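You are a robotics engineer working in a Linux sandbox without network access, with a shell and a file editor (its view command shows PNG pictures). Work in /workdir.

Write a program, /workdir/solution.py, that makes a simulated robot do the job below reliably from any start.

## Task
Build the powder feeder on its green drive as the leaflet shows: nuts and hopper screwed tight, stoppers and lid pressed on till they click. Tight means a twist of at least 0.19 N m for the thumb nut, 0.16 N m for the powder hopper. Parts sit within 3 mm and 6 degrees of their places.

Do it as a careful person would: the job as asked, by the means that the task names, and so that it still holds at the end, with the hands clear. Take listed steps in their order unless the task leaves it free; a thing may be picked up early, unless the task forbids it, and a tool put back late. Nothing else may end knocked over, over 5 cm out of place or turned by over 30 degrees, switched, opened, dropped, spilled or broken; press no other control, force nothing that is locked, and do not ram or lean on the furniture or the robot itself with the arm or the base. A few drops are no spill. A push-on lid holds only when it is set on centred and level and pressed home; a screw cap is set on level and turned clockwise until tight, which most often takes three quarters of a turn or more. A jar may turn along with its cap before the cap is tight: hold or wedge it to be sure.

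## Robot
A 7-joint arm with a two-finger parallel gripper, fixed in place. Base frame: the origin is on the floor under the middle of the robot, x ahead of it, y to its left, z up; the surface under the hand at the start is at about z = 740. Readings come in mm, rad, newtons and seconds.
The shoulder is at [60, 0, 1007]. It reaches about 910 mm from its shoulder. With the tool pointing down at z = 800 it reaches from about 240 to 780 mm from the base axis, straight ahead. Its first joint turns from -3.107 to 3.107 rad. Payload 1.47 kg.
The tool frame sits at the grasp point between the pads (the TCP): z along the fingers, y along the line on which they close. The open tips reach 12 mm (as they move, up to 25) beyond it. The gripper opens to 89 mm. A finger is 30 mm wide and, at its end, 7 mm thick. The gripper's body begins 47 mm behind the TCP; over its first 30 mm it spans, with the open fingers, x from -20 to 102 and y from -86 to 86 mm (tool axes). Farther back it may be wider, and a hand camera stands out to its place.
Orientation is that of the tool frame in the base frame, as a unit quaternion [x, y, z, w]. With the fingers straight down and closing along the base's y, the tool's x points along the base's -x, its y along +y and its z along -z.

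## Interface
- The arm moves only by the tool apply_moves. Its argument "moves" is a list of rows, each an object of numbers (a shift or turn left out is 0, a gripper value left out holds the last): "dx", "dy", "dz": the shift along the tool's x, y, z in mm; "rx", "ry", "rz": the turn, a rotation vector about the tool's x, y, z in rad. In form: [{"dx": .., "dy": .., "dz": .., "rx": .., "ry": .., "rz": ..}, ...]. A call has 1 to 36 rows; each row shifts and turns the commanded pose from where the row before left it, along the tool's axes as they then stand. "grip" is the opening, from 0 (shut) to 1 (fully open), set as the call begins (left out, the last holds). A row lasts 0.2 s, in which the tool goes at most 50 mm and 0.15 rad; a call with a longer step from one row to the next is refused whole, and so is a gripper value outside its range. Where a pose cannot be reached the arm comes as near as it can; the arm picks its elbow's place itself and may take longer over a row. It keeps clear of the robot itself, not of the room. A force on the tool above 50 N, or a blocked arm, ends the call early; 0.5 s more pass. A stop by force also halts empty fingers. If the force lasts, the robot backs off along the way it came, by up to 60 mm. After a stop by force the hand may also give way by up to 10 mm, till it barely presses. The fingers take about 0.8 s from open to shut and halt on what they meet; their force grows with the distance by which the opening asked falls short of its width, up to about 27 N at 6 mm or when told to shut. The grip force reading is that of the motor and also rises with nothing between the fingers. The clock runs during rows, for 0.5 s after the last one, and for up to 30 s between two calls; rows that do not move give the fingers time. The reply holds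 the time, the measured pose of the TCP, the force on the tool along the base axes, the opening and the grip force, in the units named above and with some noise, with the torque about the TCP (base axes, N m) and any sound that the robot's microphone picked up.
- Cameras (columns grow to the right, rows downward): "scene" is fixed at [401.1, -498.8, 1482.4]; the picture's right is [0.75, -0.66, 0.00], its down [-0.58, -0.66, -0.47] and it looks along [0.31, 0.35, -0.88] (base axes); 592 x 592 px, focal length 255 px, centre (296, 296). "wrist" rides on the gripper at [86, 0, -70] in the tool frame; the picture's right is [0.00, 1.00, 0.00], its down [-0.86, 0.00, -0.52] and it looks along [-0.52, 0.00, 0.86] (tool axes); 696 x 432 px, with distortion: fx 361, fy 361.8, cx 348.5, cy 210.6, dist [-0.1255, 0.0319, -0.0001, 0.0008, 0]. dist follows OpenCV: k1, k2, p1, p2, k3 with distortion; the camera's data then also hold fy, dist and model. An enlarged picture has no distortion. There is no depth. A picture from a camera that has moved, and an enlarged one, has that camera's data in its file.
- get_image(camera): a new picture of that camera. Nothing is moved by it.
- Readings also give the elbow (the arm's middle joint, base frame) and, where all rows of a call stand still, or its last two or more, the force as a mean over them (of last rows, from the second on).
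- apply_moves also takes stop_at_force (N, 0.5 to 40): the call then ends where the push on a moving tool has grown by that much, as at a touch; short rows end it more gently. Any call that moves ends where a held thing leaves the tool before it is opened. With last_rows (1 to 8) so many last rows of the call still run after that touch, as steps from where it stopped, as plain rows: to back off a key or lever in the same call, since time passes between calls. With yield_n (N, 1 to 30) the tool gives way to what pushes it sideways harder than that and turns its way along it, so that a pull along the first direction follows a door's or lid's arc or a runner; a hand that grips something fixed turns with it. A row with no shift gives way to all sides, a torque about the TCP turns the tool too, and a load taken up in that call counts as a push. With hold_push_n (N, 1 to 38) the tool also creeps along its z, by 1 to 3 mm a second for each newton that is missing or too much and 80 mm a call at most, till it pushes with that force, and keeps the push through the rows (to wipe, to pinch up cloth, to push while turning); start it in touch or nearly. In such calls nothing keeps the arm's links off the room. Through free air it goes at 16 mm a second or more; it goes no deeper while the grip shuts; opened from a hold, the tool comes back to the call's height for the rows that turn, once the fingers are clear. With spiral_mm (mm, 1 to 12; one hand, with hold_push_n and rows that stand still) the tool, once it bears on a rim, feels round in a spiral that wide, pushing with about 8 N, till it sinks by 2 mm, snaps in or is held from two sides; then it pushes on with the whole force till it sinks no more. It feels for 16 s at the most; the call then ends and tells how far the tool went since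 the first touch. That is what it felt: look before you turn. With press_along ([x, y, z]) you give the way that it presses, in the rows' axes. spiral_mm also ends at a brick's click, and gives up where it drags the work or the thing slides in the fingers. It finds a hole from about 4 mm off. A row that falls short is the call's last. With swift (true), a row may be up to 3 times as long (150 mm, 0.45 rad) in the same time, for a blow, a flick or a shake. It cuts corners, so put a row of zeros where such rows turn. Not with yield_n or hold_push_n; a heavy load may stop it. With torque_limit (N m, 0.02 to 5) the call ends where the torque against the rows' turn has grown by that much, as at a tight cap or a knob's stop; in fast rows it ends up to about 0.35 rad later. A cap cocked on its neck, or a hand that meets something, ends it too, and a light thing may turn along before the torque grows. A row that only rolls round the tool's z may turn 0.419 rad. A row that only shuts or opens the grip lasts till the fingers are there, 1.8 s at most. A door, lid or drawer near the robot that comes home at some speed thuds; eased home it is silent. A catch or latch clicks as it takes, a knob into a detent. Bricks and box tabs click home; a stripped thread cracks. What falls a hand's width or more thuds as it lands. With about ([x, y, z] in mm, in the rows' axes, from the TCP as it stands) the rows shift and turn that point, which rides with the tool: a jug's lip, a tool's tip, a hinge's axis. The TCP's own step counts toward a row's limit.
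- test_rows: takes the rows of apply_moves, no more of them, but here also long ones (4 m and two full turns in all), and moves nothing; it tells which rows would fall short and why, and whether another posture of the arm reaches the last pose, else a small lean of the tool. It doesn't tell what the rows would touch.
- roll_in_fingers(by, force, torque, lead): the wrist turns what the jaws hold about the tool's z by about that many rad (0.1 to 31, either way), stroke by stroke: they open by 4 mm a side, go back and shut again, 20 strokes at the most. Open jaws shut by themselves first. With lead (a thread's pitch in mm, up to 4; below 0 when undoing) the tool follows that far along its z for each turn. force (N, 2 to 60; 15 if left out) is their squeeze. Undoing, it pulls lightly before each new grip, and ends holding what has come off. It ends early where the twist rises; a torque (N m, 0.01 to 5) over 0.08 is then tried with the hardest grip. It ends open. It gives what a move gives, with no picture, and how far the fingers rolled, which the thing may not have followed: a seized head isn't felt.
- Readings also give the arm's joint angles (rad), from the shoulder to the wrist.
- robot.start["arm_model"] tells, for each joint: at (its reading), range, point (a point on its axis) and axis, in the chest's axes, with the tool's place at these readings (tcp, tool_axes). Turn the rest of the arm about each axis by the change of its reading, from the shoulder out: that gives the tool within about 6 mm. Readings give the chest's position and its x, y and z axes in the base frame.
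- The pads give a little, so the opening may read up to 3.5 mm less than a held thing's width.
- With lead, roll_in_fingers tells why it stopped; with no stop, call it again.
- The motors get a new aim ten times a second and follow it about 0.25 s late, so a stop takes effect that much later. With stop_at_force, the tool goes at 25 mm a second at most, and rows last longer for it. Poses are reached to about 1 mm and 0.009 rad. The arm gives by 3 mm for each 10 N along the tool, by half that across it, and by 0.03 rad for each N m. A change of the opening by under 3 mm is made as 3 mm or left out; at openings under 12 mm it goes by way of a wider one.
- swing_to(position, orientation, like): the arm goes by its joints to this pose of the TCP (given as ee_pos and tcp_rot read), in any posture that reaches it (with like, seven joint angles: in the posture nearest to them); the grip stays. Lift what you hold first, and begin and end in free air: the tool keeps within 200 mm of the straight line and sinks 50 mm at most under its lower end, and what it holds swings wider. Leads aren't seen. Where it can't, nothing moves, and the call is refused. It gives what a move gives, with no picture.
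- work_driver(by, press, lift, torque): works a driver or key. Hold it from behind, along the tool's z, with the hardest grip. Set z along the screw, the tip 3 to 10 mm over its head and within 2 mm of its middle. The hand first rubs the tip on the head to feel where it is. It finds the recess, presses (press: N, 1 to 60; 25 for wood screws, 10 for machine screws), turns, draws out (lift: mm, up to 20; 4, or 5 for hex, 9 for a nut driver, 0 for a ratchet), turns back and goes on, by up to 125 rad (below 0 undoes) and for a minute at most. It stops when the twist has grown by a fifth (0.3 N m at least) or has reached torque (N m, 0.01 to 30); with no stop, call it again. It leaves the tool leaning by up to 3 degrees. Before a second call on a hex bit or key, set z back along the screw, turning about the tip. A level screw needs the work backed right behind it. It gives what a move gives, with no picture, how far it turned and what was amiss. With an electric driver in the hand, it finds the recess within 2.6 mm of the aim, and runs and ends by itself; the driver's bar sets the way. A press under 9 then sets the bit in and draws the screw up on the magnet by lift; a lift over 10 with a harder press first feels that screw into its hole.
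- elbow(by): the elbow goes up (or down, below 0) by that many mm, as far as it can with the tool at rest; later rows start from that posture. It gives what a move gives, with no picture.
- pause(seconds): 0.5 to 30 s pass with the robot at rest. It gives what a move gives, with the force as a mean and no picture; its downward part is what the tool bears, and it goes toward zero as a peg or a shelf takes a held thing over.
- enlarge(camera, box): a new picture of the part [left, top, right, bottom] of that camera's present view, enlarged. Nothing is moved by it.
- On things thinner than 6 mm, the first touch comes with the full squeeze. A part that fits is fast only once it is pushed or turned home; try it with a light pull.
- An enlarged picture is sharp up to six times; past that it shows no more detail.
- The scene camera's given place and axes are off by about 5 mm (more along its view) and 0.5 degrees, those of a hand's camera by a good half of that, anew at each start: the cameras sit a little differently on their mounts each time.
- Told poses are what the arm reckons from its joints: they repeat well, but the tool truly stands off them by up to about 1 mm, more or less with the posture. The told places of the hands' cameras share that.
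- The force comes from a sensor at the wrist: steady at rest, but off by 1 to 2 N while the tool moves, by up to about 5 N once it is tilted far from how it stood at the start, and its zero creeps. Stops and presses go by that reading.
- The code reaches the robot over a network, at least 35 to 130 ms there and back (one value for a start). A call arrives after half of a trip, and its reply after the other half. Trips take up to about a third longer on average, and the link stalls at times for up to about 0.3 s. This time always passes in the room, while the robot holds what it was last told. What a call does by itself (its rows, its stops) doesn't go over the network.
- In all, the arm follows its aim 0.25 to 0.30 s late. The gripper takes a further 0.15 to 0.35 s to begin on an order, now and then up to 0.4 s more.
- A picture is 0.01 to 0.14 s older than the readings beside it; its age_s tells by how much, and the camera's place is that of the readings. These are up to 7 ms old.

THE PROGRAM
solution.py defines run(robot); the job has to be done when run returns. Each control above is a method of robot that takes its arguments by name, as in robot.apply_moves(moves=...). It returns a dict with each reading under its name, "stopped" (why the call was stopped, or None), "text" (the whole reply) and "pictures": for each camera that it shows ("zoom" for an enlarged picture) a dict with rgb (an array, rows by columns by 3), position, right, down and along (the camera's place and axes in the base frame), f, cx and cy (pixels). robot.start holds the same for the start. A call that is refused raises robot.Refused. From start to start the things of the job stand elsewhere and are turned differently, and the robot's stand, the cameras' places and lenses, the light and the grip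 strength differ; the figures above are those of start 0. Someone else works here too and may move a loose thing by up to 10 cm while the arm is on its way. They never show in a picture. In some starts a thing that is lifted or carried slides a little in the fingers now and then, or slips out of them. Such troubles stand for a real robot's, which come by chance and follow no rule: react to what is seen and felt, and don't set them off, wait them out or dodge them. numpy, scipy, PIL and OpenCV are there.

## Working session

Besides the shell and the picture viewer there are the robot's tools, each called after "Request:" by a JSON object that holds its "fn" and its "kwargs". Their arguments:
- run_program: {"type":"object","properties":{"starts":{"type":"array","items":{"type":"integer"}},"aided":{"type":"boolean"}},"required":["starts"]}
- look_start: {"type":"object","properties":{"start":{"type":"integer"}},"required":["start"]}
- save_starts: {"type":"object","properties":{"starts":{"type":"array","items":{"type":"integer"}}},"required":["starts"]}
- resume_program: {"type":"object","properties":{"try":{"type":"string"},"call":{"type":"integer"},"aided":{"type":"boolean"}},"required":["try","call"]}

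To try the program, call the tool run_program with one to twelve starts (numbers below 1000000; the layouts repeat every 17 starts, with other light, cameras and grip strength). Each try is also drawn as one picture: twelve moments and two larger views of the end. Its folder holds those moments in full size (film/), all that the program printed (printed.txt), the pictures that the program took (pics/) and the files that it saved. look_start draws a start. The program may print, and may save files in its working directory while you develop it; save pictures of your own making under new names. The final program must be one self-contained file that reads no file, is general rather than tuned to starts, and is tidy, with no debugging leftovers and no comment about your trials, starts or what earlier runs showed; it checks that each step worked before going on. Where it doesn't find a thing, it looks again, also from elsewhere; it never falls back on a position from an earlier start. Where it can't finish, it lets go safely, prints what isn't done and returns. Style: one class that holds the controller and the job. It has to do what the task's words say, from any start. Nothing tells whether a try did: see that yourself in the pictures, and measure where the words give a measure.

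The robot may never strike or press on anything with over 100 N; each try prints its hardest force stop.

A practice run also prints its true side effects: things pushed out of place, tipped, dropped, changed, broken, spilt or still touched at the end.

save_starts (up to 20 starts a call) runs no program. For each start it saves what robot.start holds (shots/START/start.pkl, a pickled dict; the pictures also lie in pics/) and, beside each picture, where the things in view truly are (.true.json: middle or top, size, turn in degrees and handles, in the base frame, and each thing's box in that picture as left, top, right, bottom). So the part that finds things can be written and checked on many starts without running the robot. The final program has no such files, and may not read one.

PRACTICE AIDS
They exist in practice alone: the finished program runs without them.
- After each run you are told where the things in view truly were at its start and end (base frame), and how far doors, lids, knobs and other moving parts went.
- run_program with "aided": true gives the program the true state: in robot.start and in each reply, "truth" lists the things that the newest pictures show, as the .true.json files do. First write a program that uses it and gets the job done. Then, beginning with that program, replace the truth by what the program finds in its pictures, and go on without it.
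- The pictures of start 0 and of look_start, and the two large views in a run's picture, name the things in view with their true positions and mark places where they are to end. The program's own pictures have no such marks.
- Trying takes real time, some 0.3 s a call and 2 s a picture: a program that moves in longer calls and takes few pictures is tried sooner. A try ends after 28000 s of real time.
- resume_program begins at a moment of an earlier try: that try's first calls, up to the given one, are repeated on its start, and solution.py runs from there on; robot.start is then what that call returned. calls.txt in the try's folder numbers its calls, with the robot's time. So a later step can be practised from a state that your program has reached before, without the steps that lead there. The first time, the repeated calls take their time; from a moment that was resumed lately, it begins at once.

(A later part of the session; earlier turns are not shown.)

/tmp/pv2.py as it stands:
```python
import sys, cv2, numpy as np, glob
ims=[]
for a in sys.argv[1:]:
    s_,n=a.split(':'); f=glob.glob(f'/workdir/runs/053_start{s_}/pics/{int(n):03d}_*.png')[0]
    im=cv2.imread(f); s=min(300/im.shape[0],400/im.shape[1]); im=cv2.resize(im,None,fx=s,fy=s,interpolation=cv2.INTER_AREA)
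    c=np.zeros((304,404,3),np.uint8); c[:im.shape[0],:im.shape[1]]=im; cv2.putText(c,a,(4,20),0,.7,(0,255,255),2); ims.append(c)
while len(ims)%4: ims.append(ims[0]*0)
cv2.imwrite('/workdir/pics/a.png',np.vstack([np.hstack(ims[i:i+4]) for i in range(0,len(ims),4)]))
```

View /workdir/pics/a.png

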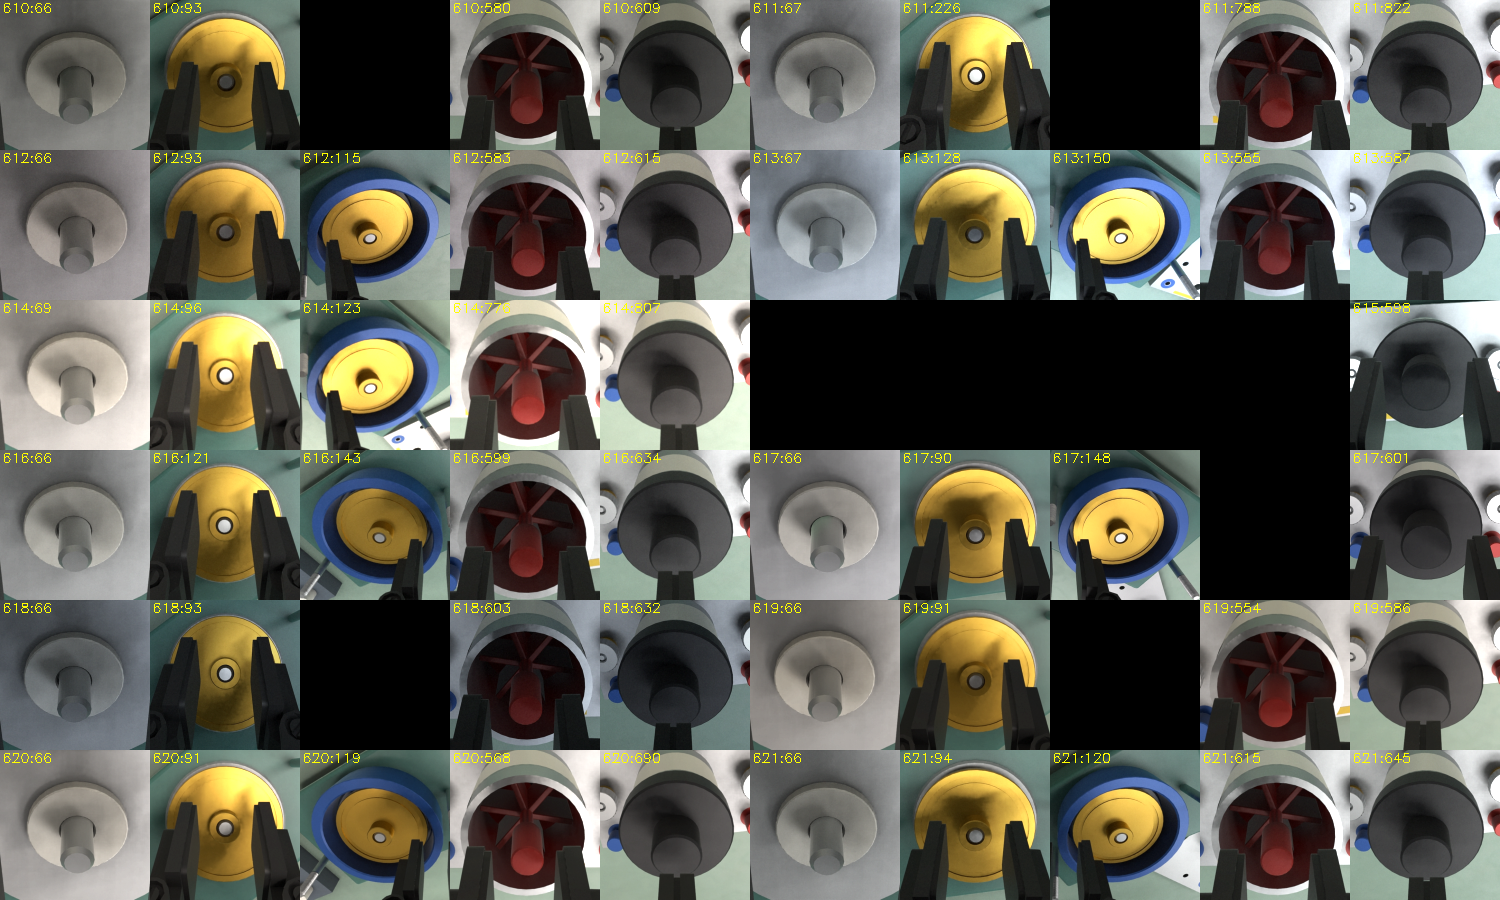

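View /workdir/runs/055_start614/film.png

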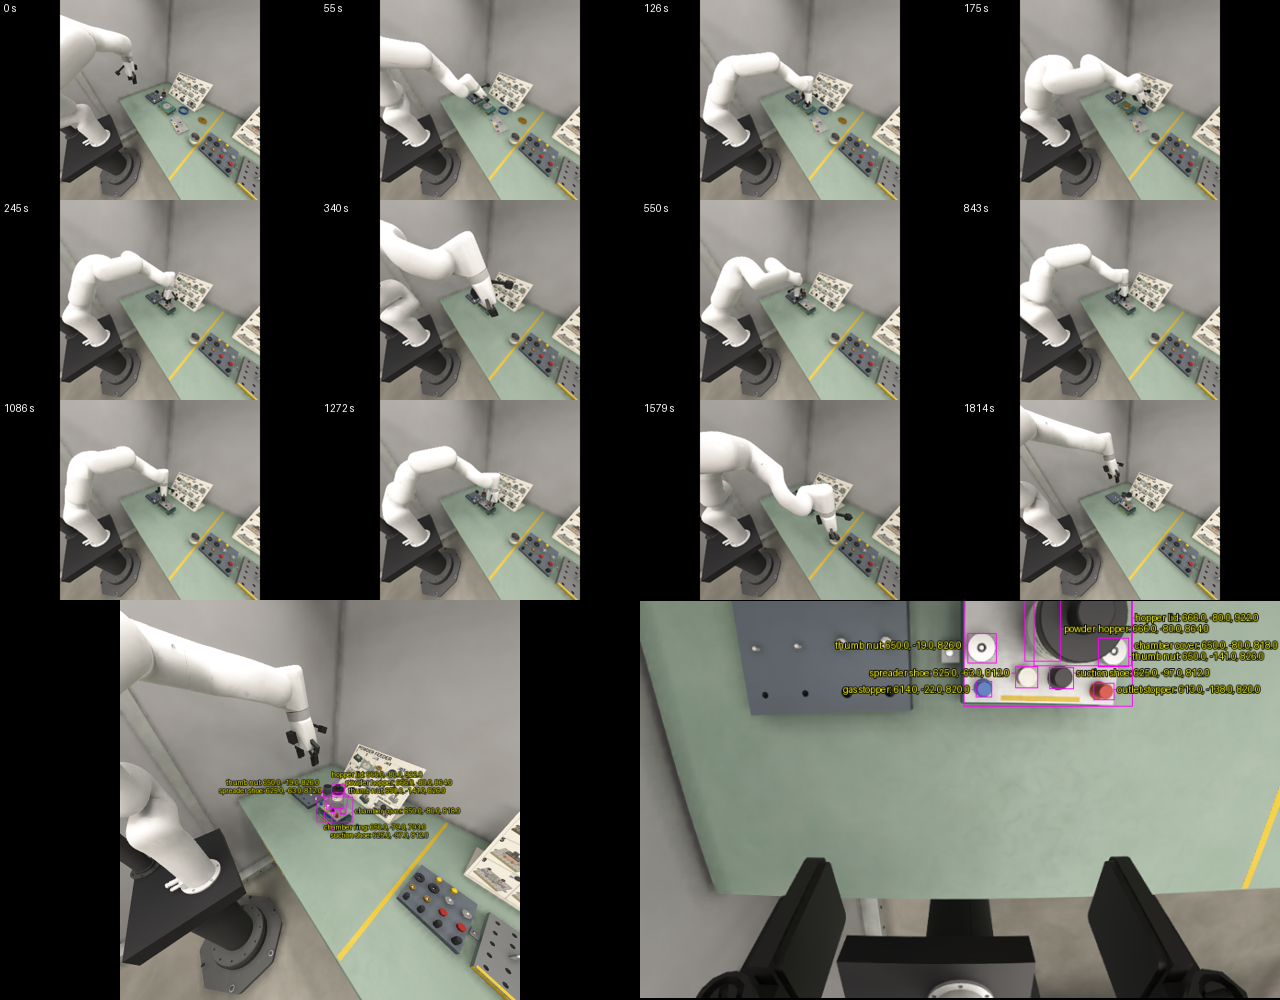

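```bash
cd /workdir; for s in 615 617 610 611 618 619; do echo $s $(ls runs/055_start$s/pics | grep zoom.png | cut -d_ -f1 | sort -n | tr '\n' ' '); done
```

```text
615 024 026 028 031 034 036 039 041 047 049 055 059 066 071 073 080 084 091 095 098 105 108 114 118 121 127 131 136 138 147 150 152 159 162 169 173 176 181 184 193 198 200 205 208 217 222 228 234 237 239 244 247 253 258 264 271 276 284 289 298 406 408 411 413 418 421 428 431 433 438 441 447 449 451 456 460 465 473 476 478 483 486 491 501 504 506 512 515 522 527 533 559 561 568 571 579 582 584 590 593 598 611
617 024 026 028 031 033 036 039 041 047 049 055 059 066 071 073 080 084 090 094 097 120 122 124 127 129 138 141 148 151 154 160 164 170 175 177 183 186 192 197 199 204 208 213 217 219 225 228 234 239 248 255 258 260 265 268 277 284 290 296 301 307 313 401 403 406 408 413 416 425 428 430 435 438 444 446 448 453 457 465 474 477 479 484 487 494 502 505 507 513 516 524 533 541 547 561 563 569 572 581 584 586 592 595 601 613
610 024 026 029 031 034 036 039 041 047 049 055 059 066 071 073 081 085 093 096 099 106 109 119 122 124 131 135 142 145 147 153 156 162 166 168 174 177 183 187 189 195 198 205 210 217 223 226 228 233 237 242 247 254 260 265 270 277 283 400 402 405 407 412 415 423 426 428 433 436 441 443 445 451 454 462 471 474 476 481 485 490 499 502 504 510 513 522 527 536 541 561 563 569 572 580 583 585 591 594 601 609
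611 024 026 028 031 033 036 039 041 047 049 055 059 067 072 074 105 107 130 132 134 137 139 141 143 150 153 161 163 165 168 170 199 201 203 205 207 215 218 226 230 232 240 243 248 253 255 261 264 270 275 279 281 287 290 295 299 301 307 310 316 320 323 328 331 339 348 354 360 363 365 370 373 378 385 394 400 405 410 416 594 596 599 601 609 612 619 622 624 629 632 640 642 644 651 654 662 671 674 676 681 684 692 702 705 707 713 716 722 730 736 768 770 776 779 788 791 793 799 802 810 822
618 024 026 028 031 034 036 039 041 047 049 055 059 066 071 073 080 084 093 098 100 107 110 120 124 126 133 137 144 147 149 155 158 164 168 170 176 179 189 193 195 201 204 213 218 224 232 235 237 242 246 254 259 267 273 281 287 292 432 434 437 439 445 448 453 456 458 463 466 474 477 479 484 487 492 501 504 506 513 517 523 531 534 536 542 545 551 556 562 584 586 592 595 603 606 608 614 617 625 632
619 024 026 028 031 033 036 039 041 047 049 055 059 066 071 073 080 084 091 094 097 104 107 114 117 120 126 130 137 141 143 149 152 161 165 167 173 176 182 186 188 194 197 204 210 218 224 227 229 234 237 246 252 261 267 272 277 284 378 380 383 386 391 394 401 404 406 411 415 422 427 429 431 436 439 446 454 457 459 464 467 471 477 485 488 490 498 501 506 512 518 532 534 540 543 554 557 559 565 568 574 586
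```

```bash
cd /workdir; sed -i 's/053_start/055_start/' /tmp/pv2.py; python3 /tmp/pv2.py 615:66 615:91 615:114 615:579 615:611 617:581 617:613 610:119 611:248 618:120 619:114
```

```text
(no output)
```

View /workdir/pics/a.png

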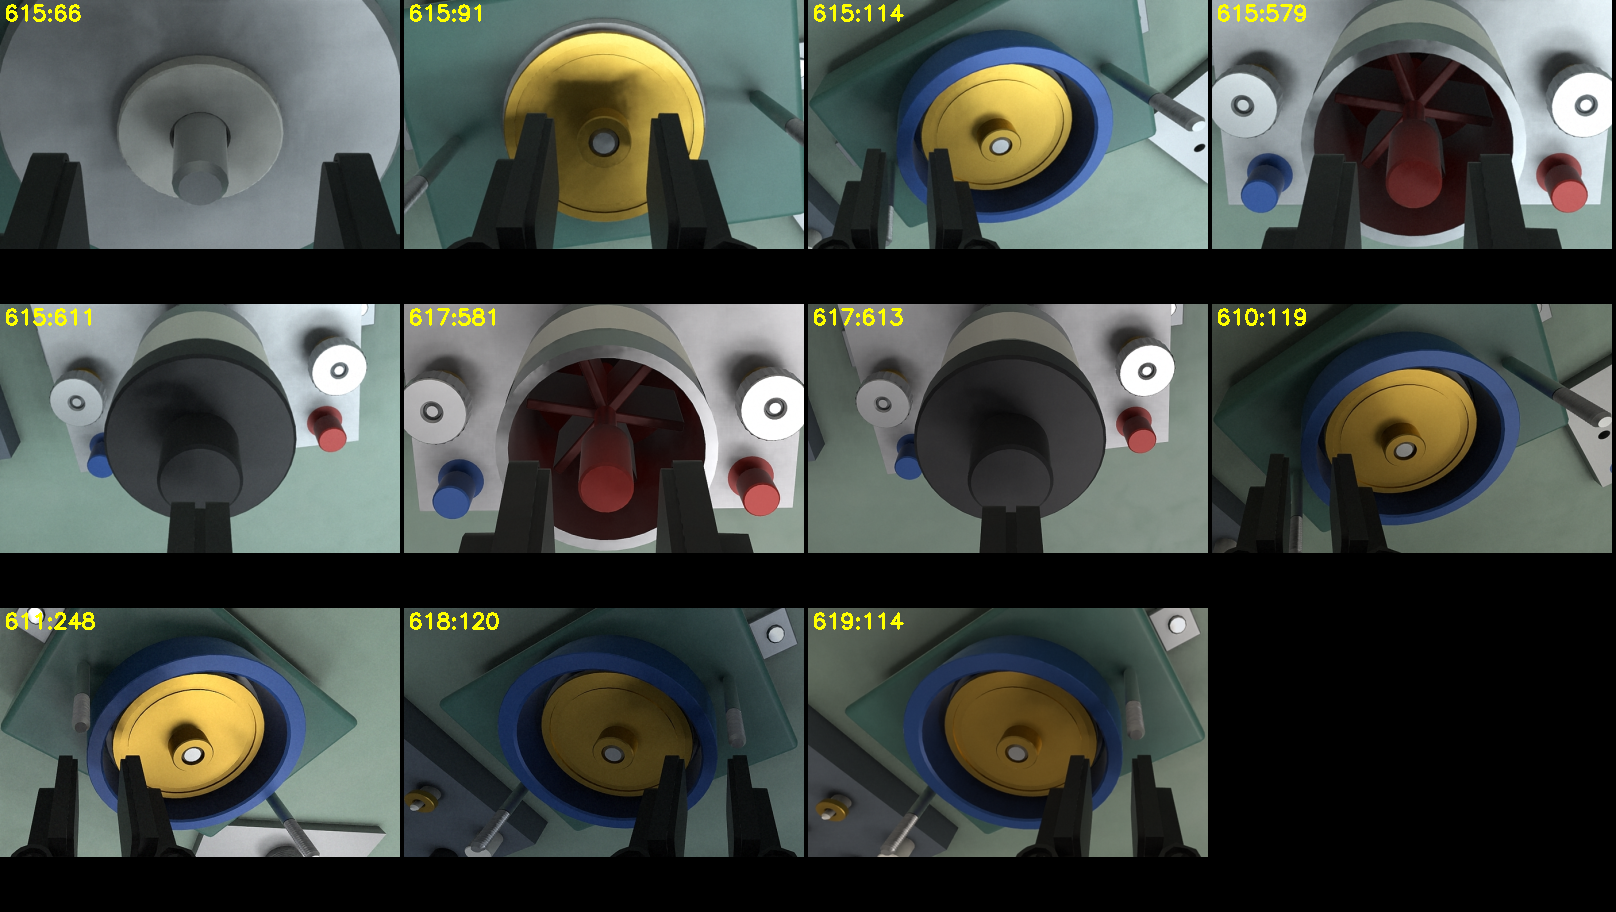

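```bash
cd /workdir; cmp solution.py dev/final_053.py && cmp solution.py runs/055_start621/solution.py && echo "solution.py is the tested version"; grep -n "def press_home" -A42 solution.py
```

```text
solution.py is the tested version
1671:    def press_home(self, thing, seat):
1672-        """Presses a part down with the shut fingertips until it clicks."""
1673-        kind = thing.kind
1674-        top = apply(seat, (0, 0, kind.height))
1675-        poses = [(abs(heading) / 10, shift(*top) @ downward(self.bearing(top) + heading) @ shift(z=-tip_reach(0)))
1676-                 for heading in range(-90, 91, 15)]
1677-        press = self.cheapest(poses, 0, self.obstacles(thing), 30)
1678-        if press is None:
1679-            raise RuntimeError(f'the fingers cannot get at the {kind.name}')
1680-        # The arm gives outward under load, so a push that is to go straight down aims a little inward.
1681-        push = 0.15 * unit((self.shoulder - top) * (1, 1, 0)) - UP
1682-        for _ in range(3):
1683-            self.travel(shift(z=20) @ press.pose, 0)
1684-            self.settle(shift(z=7) @ press.pose, 0.8)
1685-            earlier = self.clicks
1686-            self.feel_down(10, 4)
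1687-            for depth in (10, 4, 4, 4, 4, 4):
1688-                if depth > 4 or self.clicks == earlier and self.state['wrist_force'][2] < 33:
1689-                    self.follow([shift(*(depth * push)) @ self.goal], step=1.5, rest=1)
1690-            self.follow([shift(z=30) @ press.pose], step=10, rest=3)
1691-            with suppress(LookupError):
1692-                if self.height_over(kind, seat, 0) < (2 if self.clicks else 0.3):
1693-                    thing.pose = seat
1694-                    return
1695-        raise RuntimeError(f'the {kind.name} did not click home')
1696-
1697-    def straddle(self, thing):
1698-        """Sets the open fingers upright round a part on its thread."""
1699-        hold = thing.kind.holds[0]
1700-        pose = (shift(*apply(thing.pose, (0, 0, hold.low - 3))) @ downward(self.bearing(thing.pose[:3, 3]))
1701-                @ shift(z=-tip_reach(hold.width)))
1702-        if np.linalg.norm((pose - self.tool())[:3, 3]) > 8:
1703-            above = hold.top - hold.low + 15
1704-            self.travel(shift(z=above) @ pose, hold.width + 14)
1705-            self.feel_down(above, 8, step=4)
1706-        else:
1707-            self.goal = self.tool()
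1708-            self.follow(self.crossing(self.goal, pose), step=5)
1709-        self.settle(pose, 0.6)
1710-
1711-    def unwind(self):
1712-        """Rolls the open hand back to the middle of its range, and raises the elbow again."""
1713-        self.goal = self.tool()
```

```bash
cd /workdir; grep -n "clicks" solution.py; grep -n "self.clicks = 0" -B12 -A6 solution.py | sed -n 1,70p
```

```text
777:        self.clicks = 0
799:        self.clicks += 'heard: snap' in self.state['text'] or 'heard: click' in self.state['text']
1532:        self.held, self.hold, self.clicks = thing, grasp.hold, 0
1672:        """Presses a part down with the shut fingertips until it clicks."""
1685:            earlier = self.clicks
1688:                if depth > 4 or self.clicks == earlier and self.state['wrist_force'][2] < 33:
1692:                if self.height_over(kind, seat, 0) < (2 if self.clicks else 0.3):
765-
766-    def __init__(self, robot):
767-        self.robot = robot
768-        self.state = robot.start
769-        self.goal = self.tool()
770-        self.mount = np.zeros(6)
771-        self.lens = robot.start['pictures']['wrist']
772-        self.things = [Record(kind=kind, pose=None, last=np.eye(4), fitted=False, upset=False, misses=[], failed=[])
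773-                       for kind in KIT]
774-        self.drive = self.things[0]
775-        self.room = self.tray = self.cup = self.pegs = self.bare = np.zeros((1, 3))
776-        self.held = self.hold = self.grip = self.seen = None
777:        self.clicks = 0
778-        model = robot.start['arm_model']
779-        joints = np.array(model['point'], float)
780-        to_wrist = np.array(model['tool_axes']) @ (joints[4] - model['tcp'])
781-        self.shoulder = joints[1] + robot.start['chest position']
782-        self.wrist_back, self.wrist_aside = -to_wrist[2], np.hypot(*to_wrist[:2])
783-        self.upper_arm, self.forearm = np.linalg.norm(joints[3:5] - joints[[1, 3]], axis=1)
```

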